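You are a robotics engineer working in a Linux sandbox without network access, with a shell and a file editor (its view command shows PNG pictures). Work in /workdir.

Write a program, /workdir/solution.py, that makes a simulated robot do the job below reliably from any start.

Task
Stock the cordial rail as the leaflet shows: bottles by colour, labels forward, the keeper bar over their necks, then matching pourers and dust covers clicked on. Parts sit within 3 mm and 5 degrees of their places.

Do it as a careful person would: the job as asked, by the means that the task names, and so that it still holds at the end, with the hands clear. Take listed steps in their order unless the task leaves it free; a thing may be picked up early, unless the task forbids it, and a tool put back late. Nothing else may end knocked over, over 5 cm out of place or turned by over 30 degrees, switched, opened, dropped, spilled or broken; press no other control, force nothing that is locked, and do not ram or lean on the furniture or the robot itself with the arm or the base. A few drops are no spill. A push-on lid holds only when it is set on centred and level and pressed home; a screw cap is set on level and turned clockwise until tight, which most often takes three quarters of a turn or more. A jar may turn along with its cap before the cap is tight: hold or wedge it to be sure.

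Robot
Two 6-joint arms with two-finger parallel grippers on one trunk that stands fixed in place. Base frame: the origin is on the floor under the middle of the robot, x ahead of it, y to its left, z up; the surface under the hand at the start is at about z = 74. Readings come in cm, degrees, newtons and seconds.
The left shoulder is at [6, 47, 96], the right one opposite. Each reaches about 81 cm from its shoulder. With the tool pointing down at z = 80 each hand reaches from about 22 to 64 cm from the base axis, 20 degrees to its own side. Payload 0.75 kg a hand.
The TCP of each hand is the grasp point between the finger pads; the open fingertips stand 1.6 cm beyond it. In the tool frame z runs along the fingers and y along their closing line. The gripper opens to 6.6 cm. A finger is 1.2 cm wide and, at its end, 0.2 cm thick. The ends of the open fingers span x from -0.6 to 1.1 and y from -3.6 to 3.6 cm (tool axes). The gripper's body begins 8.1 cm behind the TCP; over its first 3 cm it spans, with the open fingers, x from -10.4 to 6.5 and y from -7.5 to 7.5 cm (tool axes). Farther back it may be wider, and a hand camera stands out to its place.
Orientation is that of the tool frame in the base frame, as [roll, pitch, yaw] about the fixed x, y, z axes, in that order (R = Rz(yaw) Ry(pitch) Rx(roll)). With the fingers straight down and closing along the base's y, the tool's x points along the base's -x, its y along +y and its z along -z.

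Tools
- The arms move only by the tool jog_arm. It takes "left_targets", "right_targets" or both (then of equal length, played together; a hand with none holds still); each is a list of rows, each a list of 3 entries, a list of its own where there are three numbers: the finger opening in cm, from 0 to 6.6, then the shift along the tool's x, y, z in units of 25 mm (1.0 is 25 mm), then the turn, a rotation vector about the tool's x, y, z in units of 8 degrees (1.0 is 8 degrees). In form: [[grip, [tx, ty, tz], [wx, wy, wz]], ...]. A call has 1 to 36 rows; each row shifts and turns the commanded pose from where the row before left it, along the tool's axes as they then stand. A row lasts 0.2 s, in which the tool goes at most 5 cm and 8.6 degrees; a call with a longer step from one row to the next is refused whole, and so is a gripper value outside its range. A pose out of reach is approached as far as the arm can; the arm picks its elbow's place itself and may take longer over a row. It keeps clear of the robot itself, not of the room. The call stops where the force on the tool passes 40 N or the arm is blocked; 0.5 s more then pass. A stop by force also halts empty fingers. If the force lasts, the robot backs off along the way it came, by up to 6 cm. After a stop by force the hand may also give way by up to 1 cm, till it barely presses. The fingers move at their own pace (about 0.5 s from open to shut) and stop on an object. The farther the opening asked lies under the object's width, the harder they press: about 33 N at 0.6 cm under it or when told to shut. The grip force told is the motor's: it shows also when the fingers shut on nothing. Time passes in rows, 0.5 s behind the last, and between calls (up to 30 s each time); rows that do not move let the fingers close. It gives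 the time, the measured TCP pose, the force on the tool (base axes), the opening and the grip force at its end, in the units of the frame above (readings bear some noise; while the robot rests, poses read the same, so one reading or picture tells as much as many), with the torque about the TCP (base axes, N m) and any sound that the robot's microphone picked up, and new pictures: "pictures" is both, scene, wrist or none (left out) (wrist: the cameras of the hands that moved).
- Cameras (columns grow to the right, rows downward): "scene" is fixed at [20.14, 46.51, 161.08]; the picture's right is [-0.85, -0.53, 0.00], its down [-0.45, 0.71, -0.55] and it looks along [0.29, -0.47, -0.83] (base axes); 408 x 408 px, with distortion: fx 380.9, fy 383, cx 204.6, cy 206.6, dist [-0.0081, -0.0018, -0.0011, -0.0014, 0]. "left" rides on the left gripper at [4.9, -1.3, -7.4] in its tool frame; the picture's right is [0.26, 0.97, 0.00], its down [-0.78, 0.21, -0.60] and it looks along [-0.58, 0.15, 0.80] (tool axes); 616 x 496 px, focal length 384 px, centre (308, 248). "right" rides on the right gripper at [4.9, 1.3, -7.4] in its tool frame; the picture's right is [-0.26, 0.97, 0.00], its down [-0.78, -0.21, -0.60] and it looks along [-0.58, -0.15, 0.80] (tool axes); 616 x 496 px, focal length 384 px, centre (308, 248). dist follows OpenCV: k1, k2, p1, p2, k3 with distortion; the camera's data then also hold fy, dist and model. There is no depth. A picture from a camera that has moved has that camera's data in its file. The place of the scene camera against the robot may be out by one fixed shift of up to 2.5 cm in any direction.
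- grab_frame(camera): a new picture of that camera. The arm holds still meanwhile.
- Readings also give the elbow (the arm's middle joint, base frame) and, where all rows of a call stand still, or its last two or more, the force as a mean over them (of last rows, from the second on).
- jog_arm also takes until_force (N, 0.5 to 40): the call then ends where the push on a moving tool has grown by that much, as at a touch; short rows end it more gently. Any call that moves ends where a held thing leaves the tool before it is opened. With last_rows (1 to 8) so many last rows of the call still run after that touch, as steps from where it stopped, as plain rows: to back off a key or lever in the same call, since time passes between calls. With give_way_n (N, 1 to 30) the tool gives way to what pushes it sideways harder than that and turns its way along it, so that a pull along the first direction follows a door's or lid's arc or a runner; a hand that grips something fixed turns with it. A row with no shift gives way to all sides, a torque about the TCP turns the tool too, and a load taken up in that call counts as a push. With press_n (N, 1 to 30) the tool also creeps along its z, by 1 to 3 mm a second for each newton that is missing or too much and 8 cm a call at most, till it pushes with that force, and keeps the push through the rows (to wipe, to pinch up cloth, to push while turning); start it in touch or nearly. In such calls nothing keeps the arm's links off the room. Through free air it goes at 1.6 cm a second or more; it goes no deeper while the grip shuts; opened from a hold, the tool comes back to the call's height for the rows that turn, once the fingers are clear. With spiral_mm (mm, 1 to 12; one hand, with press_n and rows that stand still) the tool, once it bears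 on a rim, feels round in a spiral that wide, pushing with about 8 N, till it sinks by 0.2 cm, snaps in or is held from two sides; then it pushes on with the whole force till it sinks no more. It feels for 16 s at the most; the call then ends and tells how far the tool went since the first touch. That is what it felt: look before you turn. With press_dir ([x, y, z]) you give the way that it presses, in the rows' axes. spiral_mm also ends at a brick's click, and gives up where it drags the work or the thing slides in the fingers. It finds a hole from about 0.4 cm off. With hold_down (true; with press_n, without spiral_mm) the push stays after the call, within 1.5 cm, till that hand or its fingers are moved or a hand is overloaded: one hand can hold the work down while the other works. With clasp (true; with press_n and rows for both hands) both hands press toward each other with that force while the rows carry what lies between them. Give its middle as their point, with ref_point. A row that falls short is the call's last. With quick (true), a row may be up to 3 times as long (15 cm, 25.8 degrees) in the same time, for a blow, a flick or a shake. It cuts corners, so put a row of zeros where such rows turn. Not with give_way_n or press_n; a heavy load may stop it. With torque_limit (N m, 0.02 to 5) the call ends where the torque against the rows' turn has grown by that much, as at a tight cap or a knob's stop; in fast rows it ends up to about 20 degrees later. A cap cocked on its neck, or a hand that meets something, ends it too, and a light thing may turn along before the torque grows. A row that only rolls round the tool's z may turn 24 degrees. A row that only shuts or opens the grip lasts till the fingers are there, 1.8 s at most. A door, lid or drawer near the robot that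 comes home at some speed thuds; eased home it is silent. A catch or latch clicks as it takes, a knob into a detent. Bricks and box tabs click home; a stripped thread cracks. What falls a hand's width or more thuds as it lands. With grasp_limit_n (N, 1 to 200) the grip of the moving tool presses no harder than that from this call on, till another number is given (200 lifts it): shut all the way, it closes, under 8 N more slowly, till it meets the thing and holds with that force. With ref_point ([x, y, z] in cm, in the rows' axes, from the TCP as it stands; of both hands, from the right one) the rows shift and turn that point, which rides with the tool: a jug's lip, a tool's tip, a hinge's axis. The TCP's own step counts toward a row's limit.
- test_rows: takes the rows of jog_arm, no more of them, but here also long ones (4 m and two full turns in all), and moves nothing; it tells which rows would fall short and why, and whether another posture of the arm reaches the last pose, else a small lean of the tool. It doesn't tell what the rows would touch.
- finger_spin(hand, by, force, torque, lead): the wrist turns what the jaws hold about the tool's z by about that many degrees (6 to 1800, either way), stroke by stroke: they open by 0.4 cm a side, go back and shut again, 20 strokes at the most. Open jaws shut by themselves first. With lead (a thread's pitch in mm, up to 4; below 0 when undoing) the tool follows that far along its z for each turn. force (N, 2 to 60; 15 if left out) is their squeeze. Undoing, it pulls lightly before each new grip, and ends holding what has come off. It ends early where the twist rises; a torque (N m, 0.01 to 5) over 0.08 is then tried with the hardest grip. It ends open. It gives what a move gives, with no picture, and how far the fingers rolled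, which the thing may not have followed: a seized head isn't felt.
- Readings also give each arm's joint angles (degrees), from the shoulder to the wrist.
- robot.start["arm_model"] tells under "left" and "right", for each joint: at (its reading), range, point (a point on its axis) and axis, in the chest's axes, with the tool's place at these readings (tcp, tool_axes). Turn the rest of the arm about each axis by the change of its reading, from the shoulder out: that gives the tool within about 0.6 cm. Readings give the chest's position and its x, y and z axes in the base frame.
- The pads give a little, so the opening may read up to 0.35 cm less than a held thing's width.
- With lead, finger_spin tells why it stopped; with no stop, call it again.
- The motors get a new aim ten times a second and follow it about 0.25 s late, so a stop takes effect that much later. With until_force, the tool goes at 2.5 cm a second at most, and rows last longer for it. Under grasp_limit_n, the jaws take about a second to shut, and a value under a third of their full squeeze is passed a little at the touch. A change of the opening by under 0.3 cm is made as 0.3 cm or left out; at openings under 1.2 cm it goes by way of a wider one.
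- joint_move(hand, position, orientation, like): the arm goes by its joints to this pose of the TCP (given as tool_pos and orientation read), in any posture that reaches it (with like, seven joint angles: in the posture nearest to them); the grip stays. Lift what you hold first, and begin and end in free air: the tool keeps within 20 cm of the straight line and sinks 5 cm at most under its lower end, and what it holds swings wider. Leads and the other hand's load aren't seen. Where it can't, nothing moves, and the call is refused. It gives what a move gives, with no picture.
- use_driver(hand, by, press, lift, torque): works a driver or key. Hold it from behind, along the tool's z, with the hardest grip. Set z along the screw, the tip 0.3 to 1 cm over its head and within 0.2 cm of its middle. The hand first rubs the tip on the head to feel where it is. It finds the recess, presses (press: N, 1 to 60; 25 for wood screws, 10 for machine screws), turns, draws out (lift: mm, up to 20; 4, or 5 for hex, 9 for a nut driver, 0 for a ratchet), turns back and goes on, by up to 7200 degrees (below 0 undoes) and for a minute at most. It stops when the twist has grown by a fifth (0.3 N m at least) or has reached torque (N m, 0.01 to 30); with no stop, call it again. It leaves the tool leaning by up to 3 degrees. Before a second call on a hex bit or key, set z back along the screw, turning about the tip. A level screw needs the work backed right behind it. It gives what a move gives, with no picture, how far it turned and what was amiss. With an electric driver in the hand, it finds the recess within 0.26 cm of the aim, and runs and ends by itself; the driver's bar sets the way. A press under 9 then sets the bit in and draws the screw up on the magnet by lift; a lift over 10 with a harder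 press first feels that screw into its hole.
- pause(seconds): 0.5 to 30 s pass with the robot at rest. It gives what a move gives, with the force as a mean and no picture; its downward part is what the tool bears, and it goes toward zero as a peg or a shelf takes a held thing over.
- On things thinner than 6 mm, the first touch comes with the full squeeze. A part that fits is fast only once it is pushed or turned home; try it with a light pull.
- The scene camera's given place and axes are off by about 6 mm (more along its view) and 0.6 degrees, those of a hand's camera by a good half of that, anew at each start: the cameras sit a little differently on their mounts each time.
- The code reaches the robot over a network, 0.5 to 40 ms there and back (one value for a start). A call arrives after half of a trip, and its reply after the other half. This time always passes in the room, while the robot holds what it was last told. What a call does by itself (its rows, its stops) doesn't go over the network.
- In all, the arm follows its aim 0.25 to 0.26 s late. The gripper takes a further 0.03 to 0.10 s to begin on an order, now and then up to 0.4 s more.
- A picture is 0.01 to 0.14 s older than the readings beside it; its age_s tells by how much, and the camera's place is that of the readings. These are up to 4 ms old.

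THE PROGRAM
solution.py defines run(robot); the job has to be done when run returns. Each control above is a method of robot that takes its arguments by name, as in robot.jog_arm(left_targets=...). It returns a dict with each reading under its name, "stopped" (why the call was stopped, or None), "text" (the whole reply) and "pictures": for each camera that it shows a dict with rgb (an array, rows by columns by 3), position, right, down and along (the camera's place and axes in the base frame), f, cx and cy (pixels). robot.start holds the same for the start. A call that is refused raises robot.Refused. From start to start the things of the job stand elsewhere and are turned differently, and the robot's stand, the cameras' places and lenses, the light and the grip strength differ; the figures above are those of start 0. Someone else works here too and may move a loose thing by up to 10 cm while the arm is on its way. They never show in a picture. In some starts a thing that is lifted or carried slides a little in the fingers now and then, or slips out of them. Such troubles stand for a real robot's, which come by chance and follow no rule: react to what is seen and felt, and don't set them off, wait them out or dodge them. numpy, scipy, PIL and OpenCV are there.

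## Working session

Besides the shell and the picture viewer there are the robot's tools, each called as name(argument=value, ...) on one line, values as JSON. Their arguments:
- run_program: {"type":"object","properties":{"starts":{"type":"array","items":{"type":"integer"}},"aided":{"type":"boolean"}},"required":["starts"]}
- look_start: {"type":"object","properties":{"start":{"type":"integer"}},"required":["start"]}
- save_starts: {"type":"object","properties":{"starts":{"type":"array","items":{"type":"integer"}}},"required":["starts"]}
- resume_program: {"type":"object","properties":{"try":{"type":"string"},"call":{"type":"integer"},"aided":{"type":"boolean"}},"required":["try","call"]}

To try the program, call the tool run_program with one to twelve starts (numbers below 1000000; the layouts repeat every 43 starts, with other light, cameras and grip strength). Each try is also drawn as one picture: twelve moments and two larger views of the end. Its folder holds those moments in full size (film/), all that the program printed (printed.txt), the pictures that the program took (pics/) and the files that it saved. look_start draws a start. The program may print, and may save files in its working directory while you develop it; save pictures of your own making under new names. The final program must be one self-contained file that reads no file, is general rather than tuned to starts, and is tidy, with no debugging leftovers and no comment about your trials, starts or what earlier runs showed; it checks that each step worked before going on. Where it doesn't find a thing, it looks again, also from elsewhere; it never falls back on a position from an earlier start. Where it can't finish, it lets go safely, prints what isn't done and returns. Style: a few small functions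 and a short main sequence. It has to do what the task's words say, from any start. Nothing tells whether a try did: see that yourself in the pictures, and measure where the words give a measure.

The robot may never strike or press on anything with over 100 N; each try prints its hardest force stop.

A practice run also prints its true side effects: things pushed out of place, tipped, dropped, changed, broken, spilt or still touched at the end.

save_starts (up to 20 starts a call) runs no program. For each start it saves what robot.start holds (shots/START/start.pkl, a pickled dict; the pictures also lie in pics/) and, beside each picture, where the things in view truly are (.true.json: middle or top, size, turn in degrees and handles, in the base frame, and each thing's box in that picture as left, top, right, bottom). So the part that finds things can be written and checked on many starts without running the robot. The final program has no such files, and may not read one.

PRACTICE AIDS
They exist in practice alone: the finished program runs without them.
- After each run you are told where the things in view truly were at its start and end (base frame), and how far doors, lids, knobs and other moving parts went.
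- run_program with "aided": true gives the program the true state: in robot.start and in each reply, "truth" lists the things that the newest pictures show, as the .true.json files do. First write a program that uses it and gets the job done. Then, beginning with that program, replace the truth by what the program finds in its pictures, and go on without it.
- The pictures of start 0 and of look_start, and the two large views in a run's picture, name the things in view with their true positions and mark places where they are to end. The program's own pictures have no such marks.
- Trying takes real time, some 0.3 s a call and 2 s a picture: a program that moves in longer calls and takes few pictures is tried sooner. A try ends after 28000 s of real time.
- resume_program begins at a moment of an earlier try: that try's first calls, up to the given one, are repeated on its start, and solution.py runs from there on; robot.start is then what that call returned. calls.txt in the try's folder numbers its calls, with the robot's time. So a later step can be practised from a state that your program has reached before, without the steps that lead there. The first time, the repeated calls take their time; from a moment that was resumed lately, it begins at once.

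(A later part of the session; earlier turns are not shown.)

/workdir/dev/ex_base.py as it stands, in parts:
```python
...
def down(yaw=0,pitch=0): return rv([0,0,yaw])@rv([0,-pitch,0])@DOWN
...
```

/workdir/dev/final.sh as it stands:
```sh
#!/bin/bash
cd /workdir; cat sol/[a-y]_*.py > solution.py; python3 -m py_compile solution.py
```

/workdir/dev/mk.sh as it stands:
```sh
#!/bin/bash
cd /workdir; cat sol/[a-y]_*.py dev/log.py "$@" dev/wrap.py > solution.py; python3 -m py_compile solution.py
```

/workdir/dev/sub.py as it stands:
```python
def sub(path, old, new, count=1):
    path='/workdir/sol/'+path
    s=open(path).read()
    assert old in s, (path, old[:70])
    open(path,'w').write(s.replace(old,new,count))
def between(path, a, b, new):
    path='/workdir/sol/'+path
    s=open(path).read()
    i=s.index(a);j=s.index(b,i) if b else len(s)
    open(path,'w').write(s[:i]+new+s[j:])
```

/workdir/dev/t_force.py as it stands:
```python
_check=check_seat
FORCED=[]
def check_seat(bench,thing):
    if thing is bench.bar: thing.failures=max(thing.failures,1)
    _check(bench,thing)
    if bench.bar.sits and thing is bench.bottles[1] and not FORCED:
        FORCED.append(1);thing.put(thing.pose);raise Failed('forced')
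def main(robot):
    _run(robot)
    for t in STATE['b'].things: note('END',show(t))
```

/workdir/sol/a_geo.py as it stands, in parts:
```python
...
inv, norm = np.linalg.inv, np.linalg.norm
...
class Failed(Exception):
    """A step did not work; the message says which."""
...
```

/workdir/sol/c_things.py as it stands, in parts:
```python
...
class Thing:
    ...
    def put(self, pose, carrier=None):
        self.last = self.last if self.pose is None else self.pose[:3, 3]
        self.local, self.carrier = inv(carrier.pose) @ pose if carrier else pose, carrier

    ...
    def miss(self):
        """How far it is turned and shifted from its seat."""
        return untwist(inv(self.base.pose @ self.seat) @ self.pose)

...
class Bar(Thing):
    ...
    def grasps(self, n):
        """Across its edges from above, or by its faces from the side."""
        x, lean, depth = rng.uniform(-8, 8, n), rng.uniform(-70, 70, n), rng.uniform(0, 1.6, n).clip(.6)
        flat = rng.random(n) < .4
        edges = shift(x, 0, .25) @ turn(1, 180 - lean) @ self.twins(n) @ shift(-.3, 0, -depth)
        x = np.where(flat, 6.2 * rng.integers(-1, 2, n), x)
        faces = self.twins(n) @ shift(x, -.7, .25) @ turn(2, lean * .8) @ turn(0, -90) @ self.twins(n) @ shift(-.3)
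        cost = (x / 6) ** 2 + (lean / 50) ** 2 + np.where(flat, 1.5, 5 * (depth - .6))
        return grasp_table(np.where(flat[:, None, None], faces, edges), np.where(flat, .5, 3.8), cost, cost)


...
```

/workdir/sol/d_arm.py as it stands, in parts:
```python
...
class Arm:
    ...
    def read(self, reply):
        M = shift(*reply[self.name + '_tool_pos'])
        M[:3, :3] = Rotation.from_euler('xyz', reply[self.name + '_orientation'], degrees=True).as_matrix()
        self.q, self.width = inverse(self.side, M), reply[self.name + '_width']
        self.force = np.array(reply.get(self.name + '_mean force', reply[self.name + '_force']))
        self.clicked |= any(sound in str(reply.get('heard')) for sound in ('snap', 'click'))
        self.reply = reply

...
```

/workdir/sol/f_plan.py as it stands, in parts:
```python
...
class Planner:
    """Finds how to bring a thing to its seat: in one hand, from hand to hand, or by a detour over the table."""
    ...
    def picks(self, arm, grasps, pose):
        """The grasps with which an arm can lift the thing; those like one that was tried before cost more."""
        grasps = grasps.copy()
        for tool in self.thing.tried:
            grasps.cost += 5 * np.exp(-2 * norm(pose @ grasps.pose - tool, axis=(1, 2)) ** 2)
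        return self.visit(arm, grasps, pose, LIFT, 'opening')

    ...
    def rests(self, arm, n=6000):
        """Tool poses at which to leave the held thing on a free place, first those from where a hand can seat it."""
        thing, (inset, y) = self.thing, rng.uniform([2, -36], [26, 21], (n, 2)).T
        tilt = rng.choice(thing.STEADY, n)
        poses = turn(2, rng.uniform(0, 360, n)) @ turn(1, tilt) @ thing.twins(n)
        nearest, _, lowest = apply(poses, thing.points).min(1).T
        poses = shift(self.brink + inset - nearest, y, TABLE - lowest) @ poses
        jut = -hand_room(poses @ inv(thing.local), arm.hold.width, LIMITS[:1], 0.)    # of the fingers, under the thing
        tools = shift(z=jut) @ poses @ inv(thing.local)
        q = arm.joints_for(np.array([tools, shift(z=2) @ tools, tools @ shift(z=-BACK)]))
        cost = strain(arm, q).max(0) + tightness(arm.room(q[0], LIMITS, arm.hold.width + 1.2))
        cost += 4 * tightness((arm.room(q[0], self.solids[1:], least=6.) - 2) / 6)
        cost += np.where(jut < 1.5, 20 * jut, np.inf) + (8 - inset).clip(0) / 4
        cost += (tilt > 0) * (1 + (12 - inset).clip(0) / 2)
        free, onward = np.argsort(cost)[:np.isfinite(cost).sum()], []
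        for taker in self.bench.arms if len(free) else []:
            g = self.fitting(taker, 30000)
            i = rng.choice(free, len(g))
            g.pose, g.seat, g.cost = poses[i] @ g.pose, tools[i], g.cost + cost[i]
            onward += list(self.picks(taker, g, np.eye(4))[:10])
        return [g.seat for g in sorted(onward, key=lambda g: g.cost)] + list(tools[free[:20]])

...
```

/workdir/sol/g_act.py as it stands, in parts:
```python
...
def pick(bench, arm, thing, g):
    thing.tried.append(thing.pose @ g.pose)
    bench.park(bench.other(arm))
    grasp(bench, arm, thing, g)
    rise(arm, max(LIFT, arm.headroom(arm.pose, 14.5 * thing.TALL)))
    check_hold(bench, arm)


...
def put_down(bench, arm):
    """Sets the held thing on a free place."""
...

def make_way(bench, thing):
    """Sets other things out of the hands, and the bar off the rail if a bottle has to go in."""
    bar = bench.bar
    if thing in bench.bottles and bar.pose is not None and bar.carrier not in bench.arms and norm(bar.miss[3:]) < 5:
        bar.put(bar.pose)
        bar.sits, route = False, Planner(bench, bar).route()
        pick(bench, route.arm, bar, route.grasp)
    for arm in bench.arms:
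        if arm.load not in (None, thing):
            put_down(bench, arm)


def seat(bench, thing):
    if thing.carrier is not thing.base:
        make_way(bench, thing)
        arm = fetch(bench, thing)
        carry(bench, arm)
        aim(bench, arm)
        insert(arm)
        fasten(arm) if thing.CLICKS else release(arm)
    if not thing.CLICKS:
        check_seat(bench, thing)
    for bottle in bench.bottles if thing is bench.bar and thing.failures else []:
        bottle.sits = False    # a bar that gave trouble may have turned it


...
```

```bash
cd /workdir && python3 - <<'EOF'
exec(open('/workdir/dev/sub.py').read())
between('g_act.py','def make_way(','def seat(','''def take_off(bench, bar):
    """Lifts the bar off the rail with the left hand, on whose side there is more room to set it down."""
    bar.put(bar.pose)
    bar.sits, planner = False, Planner(bench, bar)
    grasps = planner.picks(bench.left, planner.grasps, bar.pose)
    if not len(grasps):
        raise Failed(f'the {bar.name} cannot be taken off')
    pick(bench, bench.left, bar, grasps[0])


def make_way(bench, thing):
    """Sets other things out of the hands, and the bar off the rail if a bottle has to go in."""
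    bar = bench.bar
    if thing in bench.bottles and bar.pose is not None and bar.carrier not in bench.arms and norm(bar.miss[3:]) < 5:
        take_off(bench, bar)
    for arm in bench.arms:
        if arm.load not in (None, thing):
            put_down(bench, arm)


''')
EOF
bash dev/mk.sh dev/trace.py dev/t_force.py; awk 'length>120{print FILENAME": "FNR}' sol/*.py; rm -rf runs/049_start1{01,12}/pics
```

```text
(no output)
```

run_program(starts=[114,115], aided=true)

```text
start 114: the program ran to its end; ended at 2845 s after 1290 calls; force stops 0; side effects: none; picture: runs/050_start114/film.png
truly, at the start (base frame, cm): cordial rail middle [47.3, 5.7, 81.1], turned 64.0 degrees; keeper bar middle [47.3, -15.1, 76.2], turned 1.0 degrees; apple cordial bottle middle [38.7, 37.6, 81.8], turned -77.0 degrees; cherry cordial bottle middle [49.3, 31.4, 81.8], turned -77.0 degrees; lemon cordial bottle middle [47.5, 39.6, 81.8], turned -77.0 degrees; blueberry cordial bottle middle [40.6, 29.4, 81.8], turned -77.0 degrees; green pourer middle [50.4, -21.5, 78.3], turned -89.0 degrees; green dust cover middle [29.7, -21.3, 74.7], turned 125.0 degrees; red pourer middle [38.4, -21.7, 78.3], turned -89.0 degrees; red dust cover middle [55.2, -26.4, 75.5], turned -3.0 degrees; yellow pourer middle [61.9, -21.5, 75.8], turned 71.0 degrees; yellow dust cover middle [41.3, -26.6, 75.5], turned 137.0 degrees; blue pourer middle [44.4, -21.6, 78.3], turned -89.0 degrees; blue dust cover middle [50.5, -27.7, 76.9], turned -89.0 degrees; pourer board middle [47.4, -21.6, 75.4], turned -89.0 degrees
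truly, at the end (base frame, cm): cordial rail middle [47.3, 5.7, 81.1], turned 64.0 degrees; keeper bar middle [42.5, 13.3, 78.2], turned 123.0 degrees; apple cordial bottle middle [43.3, -2.5, 81.8], turned 64.0 degrees; cherry cordial bottle middle [46.1, 2.9, 81.8], turned 67.0 degrees; lemon cordial bottle middle [48.8, 8.6, 81.8], turned 61.0 degrees; blueberry cordial bottle middle [51.5, 14.2, 81.8], turned 64.0 degrees; green pourer middle [50.4, -21.5, 78.3], turned -89.0 degrees; green dust cover middle [29.7, -21.3, 74.7], turned 125.0 degrees; red pourer middle [38.4, -21.7, 78.3], turned -89.0 degrees; red dust cover middle [55.2, -26.4, 75.5], turned -1.0 degrees; yellow pourer middle [61.9, -21.5, 75.8], turned 71.0 degrees; blue pourer middle [44.4, -21.6, 78.3], turned -89.0 degrees; blue dust cover middle [50.5, -27.7, 76.9], turned -89.0 degrees; bottle board middle [44.0, 34.6, 74.6], turned -77.0 degrees; sugar tin middle [53.5, -51.0, 74.9], turned -90.0 degrees; pourer board middle [47.4, -21.6, 75.4], turned -89.0 degrees
[142] FAIL check_seat the green bottle does not sit right
[303] FAIL check_seat the red bottle does not sit right
[799] FAIL hand_over the left arm stopped: stopped in row 12 (left hand): the held thing left the tool; the commanded pose is now the measured one
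[846] FAIL pick the keeper bar is not where it was
[1134] FAIL locate the keeper bar was not found
[1167] FAIL locate the keeper bar was not found
[1196] FAIL locate the keeper bar was not found
[1227] FAIL locate the keeper bar was not found
[1261] FAIL locate the keeper bar was not found
[1289] FAIL locate the keeper bar was not found
[1290] END blue dust cover [ 50.61 -27.9   76.82] yaw -129.1 tilt 0.7 truth ([50.5, -27.7, 76.9], -89.0, 0)
[1290] real 2106 cpu 335 pics 352

start 115: the program ran to its end; ended at 1961 s after 1212 calls; force stops 0; side effects: none; picture: runs/050_start115/film.png
truly, at the start (base frame, cm): cordial rail middle [47.7, 10.7, 81.1], turned 112.0 degrees; keeper bar middle [43.7, -12.9, 76.2], turned -9.0 degrees; apple cordial bottle middle [37.6, 42.2, 81.8], turned -73.0 degrees; cherry cordial bottle middle [48.7, 36.8, 81.8], turned -73.0 degrees; lemon cordial bottle middle [46.3, 44.8, 81.8], turned -73.0 degrees; blueberry cordial bottle middle [40.1, 34.2, 81.8], turned -73.0 degrees; green pourer middle [45.7, -19.8, 78.3], turned -99.0 degrees; green dust cover middle [32.9, -24.0, 76.9], turned -99.0 degrees; red pourer middle [33.8, -17.9, 78.3], turned -99.0 degrees; red dust cover middle [54.5, -24.4, 75.5], turned -17.0 degrees; yellow pourer middle [62.9, -25.1, 75.3], turned 177.0 degrees; yellow dust cover middle [37.1, -23.2, 75.5], turned 1.0 degrees; blue pourer middle [39.8, -18.8, 78.3], turned -99.0 degrees; blue dust cover middle [44.7, -25.9, 76.9], turned -99.0 degrees; pourer board middle [42.7, -19.3, 75.4], turned -99.0 degrees; bottle board middle [43.2, 39.5, 74.6], turned -73.0 degrees
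truly, at the end (base frame, cm): cordial rail middle [47.7, 10.7, 81.1], turned 112.0 degrees; keeper bar middle [47.8, 10.6, 87.0], turned -68.0 degrees; apple cordial bottle middle [51.2, 1.9, 81.8], turned 113.0 degrees; cherry cordial bottle middle [48.9, 7.7, 81.8], turned 111.0 degrees; lemon cordial bottle middle [46.6, 13.5, 81.8], turned 111.0 degrees; blueberry cordial bottle middle [44.2, 19.4, 81.8], turned 113.0 degrees; green pourer middle [51.2, 1.9, 90.3], turned 174.0 degrees; green dust cover middle [51.2, 1.9, 92.1], turned 153.0 degrees; red pourer middle [48.9, 7.7, 90.3], turned -2.0 degrees; red dust cover middle [48.9, 7.7, 92.1], turned -168.0 degrees; yellow pourer middle [46.6, 13.5, 90.3], turned -105.0 degrees; yellow dust cover middle [46.6, 13.5, 92.1], turned -161.0 degrees; blue pourer middle [44.2, 19.4, 90.3], turned -125.0 degrees; blue dust cover middle [44.2, 19.4, 92.1], turned -170.0 degrees; bottle board middle [43.1, 39.5, 74.6], turned -73.0 degrees; sugar tin middle [53.5, -51.0, 74.9], turned -90.0 degrees

[1212] END blue dust cover [43.77 19.4  92.18] yaw -119.6 tilt 0.0 truth ([44.2, 19.4, 92.1], -170.0, 0)
[1212] real 1579 cpu 177 pics 193
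```

```bash
cd /workdir; grep -n "ROUTE keeper\|DONE pick keeper\|FAIL\|put_down\|MOVED\|!!\|DONE hand_over\|DONE locate keeper\|DONE release keeper" runs/050_start114/out.txt | cut -c1-240 | head -40; grep -n "forced\|ROUTE keeper\|put_down" runs/050_start115/out.txt | cut -c1-220
```

```text
86:[142] FAIL check_seat the green bottle does not sit right
223:[303] FAIL check_seat the red bottle does not sit right
431:[550] DONE locate keeper bar [ 47.41 -15.28  76.27] yaw 1.0 tilt 0.6 truth ([47.3, -15.1, 76.2], 1.0, 0) t 842
432:[550] ROUTE keeper bar 4.6 right w 3.8 5.4 5.4 tilt 33 cam over at [-4.69  0.    0.59] -> tilt 33 cam over at [-4.69  0.    0.59] cpu 1.7
446:[568] DONE pick keeper bar [ 47.32 -15.16  79.5 ] yaw 1.3 tilt 0.8 truth ([47.3, -15.0, 79.7], 1.0, 0) t 861
485:[607] DONE release keeper bar [47.39  5.69 86.96] yaw 64.7 tilt 0.3 truth ([47.3, 5.8, 87.0], 65.0, 0) t 920
520:[649] DONE pick keeper bar [47.08  5.73 90.46] yaw 64.6 tilt 0.2 truth ([47.1, 5.9, 90.5], 65.0, 0) t 966
535:[666] DONE put_down keeper bar [64.96 20.81 75.18] yaw 122.3 tilt 0.9 truth ([64.5, 20.8, 74.2], 118.0, 0) t 984
619:[780] DONE locate keeper bar [64.55 20.74 74.4 ] yaw 118.5 tilt 0.6 truth ([64.5, 20.8, 74.2], 118.0, 0) t 1120
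620:[780] ROUTE keeper bar 11.7 left w 3.8 5.4 5.0 tilt 9 cam over at [8.01 0.   1.68] -> tilt 33 cam under at [-1.83  0.    0.92] PASSED cpu 1.8
634:[798] DONE pick keeper bar [65.02 20.62 76.71] yaw 117.9 tilt 10.8 truth ([65.1, 20.6, 76.8], 118.0, 10) t 1136
636:[799] !! stopped in row 12 (left hand): the held thing left the tool; the commanded pose is now the measured one []
637:[799] FAIL hand_over the left arm stopped: stopped in row 12 (left hand): the held thing left the tool; the commanded pose is now the measured one
688:[843] DONE locate keeper bar [ 47.29 -21.87  76.02] yaw 1.2 tilt 0.3 truth ([42.5, 13.3, 78.2], 123.0, 88) t 1220
689:[843] ROUTE keeper bar 4.8 right w 3.8 5.4 5.4 tilt 34 cam over at [-1.11 -0.    0.58] -> tilt 34 cam over at [-1.11 -0.    0.58] cpu 2.2
692:[846] FAIL pick the keeper bar is not where it was
820:[1134] FAIL locate the keeper bar was not found
859:[1167] FAIL locate the keeper bar was not found
883:[1196] FAIL locate the keeper bar was not found
907:[1227] FAIL locate the keeper bar was not found
941:[1261] FAIL locate the keeper bar was not found
970:[1289] FAIL locate the keeper bar was not found
301:[389] ROUTE keeper bar 6.3 right w 3.8 5.4 5.0 tilt 28 cam over at [-1.89 -0.    0.64] -> tilt 30 cam under at [ 4.78 -0.    0.92] PASSED cpu 2.3
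388:seat: forced
417:[524] DONE put_down keeper bar [30.26 11.28 75.24] yaw 89.2 tilt 0.1 truth ([30.6, 11.4, 74.2], 89.0, 0) t 808
504:[618] ROUTE keeper bar 11.4 left w 3.8 5.4 5.4 tilt 9 cam under at [-0.05  0.    1.63] -> tilt 9 cam under at [-0.05  0.    1.63] cpu 2.4
```

View /workdir/runs/050_start114/film.png

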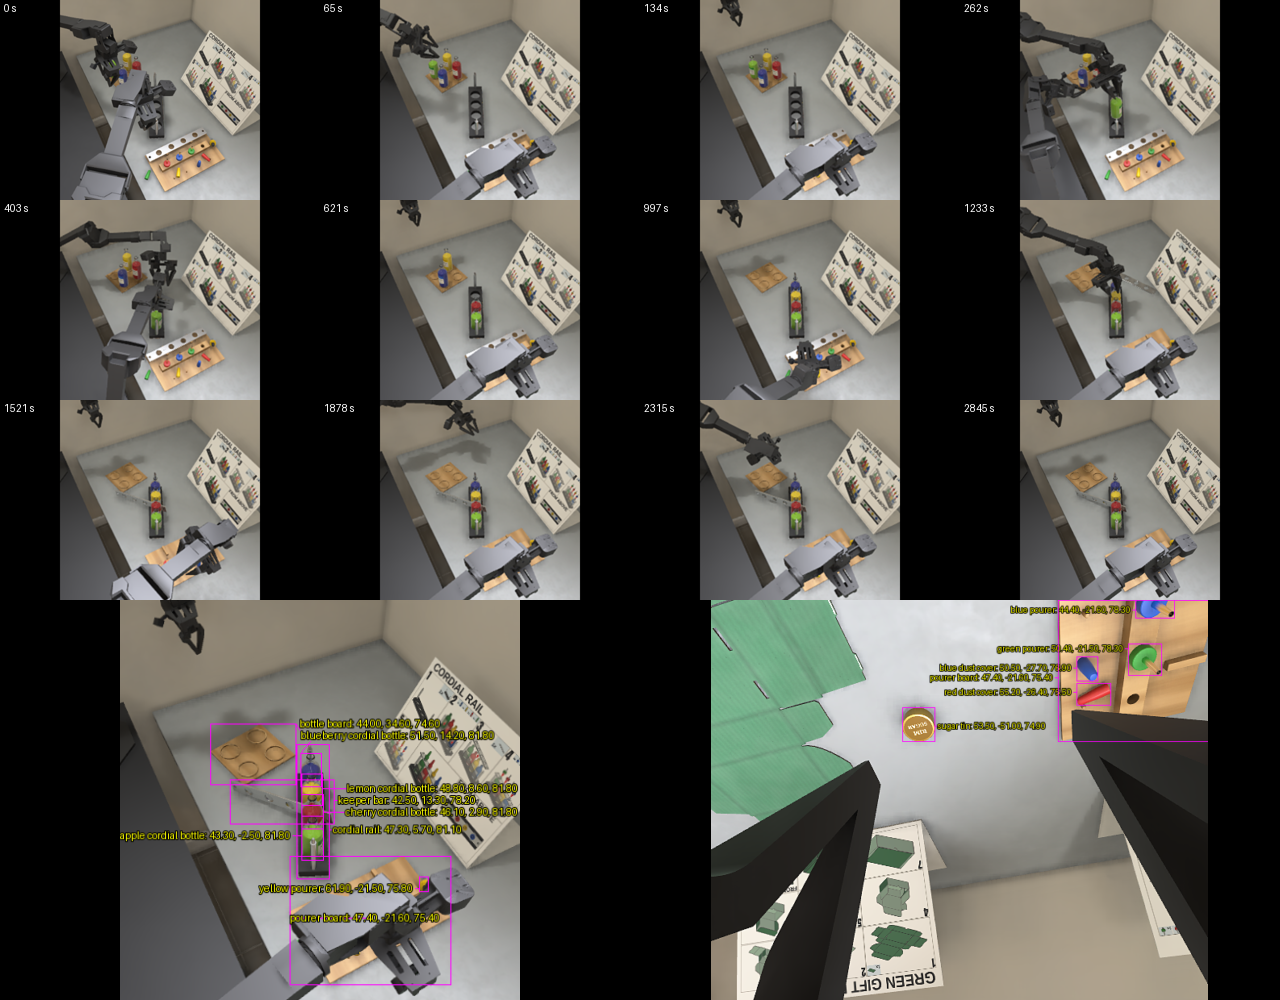

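```bash
cd /workdir && python3 - <<'EOF'
import glob,re
for p in sorted(glob.glob('runs/0[345]*/out.txt')):
    if int(p[5:8])<37: continue
    L=open(p).read().split('\n')
    for i,l in enumerate(L):
        if 'FAIL' in l and ('left the tool' in l or 'no longer held' in l):
            r=next((x for x in L[i::-1] if 'ROUTE' in x),'')
            n=next((x for x in L[i:] if 'DONE locate' in x or 'FAIL locate' in x),'')
            print(p[5:-8],re.sub(r'the (left|right) arm stopped: stopped','',l)[:60],'|',r[r.find('ROUTE')+6:][:90],'|',n[n.find('locate')+7:][:20],n[n.find('truth'):][:45])
EOF
for r in runs/044*; do grep -h "left the tool\|no longer" $r/printed.txt | sed "s|^|$r |" | cut -c1-140; done
```

```text
037_start13 [562] FAIL pick  in row 1 (left hand): the held thing left t | red bottle 1.0 left w 2.0 3.6 3.6 tilt 23 cam under at [-0.07 -0.06 13.58] -> tilt 24 cam  | red bottle [52.4   8 truth ([52.1, 9.0, 81.8], 97.0, 0) t 1287
037_start13 [688] FAIL pick  in row 3 (right hand): the held thing left  | keeper bar 5.9 right w 3.8 5.4 5.0 tilt 27 cam over at [-3.05 -0.    0.65] -> tilt 40 cam  | keeper bar [ 46.62 - truth ([46.5, -14.3, 76.2], -3.0, 0) t 1512
038_start15 [364] FAIL pick  in row 2 (left hand): the held thing left t | red bottle 0.3 left w 2.0 3.6 3.6 tilt 9 cam under at [ 0.16  0.15 13.6 ] -> tilt 9 cam un | red bottle [49.92 36 truth ([49.2, 36.1, 81.8], -91.0, 0) t 844
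040_start26 [629] FAIL carry  in row 1 (left hand): the held thing left  | keeper bar 4.4 left w 3.8 5.4 5.4 tilt 19 cam under at [-4.34  0.    0.91] -> tilt 19 cam  | keeper bar [40.39 -5 truth ([40.4, -5.3, 76.2], 0.0, 0) t 1233
040_start35 [520] FAIL carry  in row 6 (right hand): the held thing left | keeper bar 5.0 right w 3.8 5.4 5.4 tilt 44 cam over at [-2.31 -0.    0.48] -> tilt 44 cam  | the keeper bar was n d
040_start36 [780] FAIL hand_over  in row 6 (right hand): the held thing  | yellow pourer 6.3 right w 1.36 2.96 2.56 tilt 32 cam under at [-1.06  0.02  0.27] -> tilt  | yellow pourer [ 57.9 truth ([58.4, -19.2, 77.3], 102.0, 53) t 1586
042_start39 [502] FAIL hand_over  in row 1 (right hand): the held thing  | keeper bar 5.7 right w 3.8 5.4 5.0 tilt 32 cam over at [-3.23 -0.    0.6 ] -> tilt 34 cam  | keeper bar [50.42 -9 truth ([50.8, -9.3, 76.2], 0.0, 0) t 1068
042_start46 [315] FAIL pick  in row 1 (left hand): the held thing left t | yellow bottle 1.5 left w 2.0 3.6 3.6 tilt 23 cam over at [ 0.44  0.11 13.35] -> tilt 23 ca | yellow bottle [51.76 truth ([51.7, 35.7, 81.8], -94.0, 0) t 846
050_start114 [799] FAIL hand_over  in row 12 (left hand): the held thing  | keeper bar 11.7 left w 3.8 5.4 5.0 tilt 9 cam over at [8.01 0.   1.68] -> tilt 33 cam unde | keeper bar [ 47.29 - truth ([42.5, 13.3, 78.2], 123.0, 88) t 1220
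```

```bash
cd /workdir && python3 - <<'EOF'
exec(open('/workdir/dev/sub.py').read())
sub('c_things.py',"np.where(flat, 1.5, 5 * (depth - .6))","np.where(flat, 1.5, (5 + x ** 2 / 8) * (depth - .6))")
sub('f_plan.py',"        cost += (tilt > 0) * (1 + (12 - inset).clip(0) / 2)\n","        cost += (tilt > 0) * (1 + (12 - inset).clip(0) / 2) + (poses[:, 0, 3] - 56).clip(0) / 3\n")
EOF
bash dev/final.sh; awk 'length>120{print FILENAME": "FNR}' sol/*.py; python3 -m pyflakes solution.py 2>&1 | head; cp -r sol sol_bak9; rm -rf runs/050_start115/pics runs/049_start113/pics
```

```text
python3.13: No module named pyflakes
```

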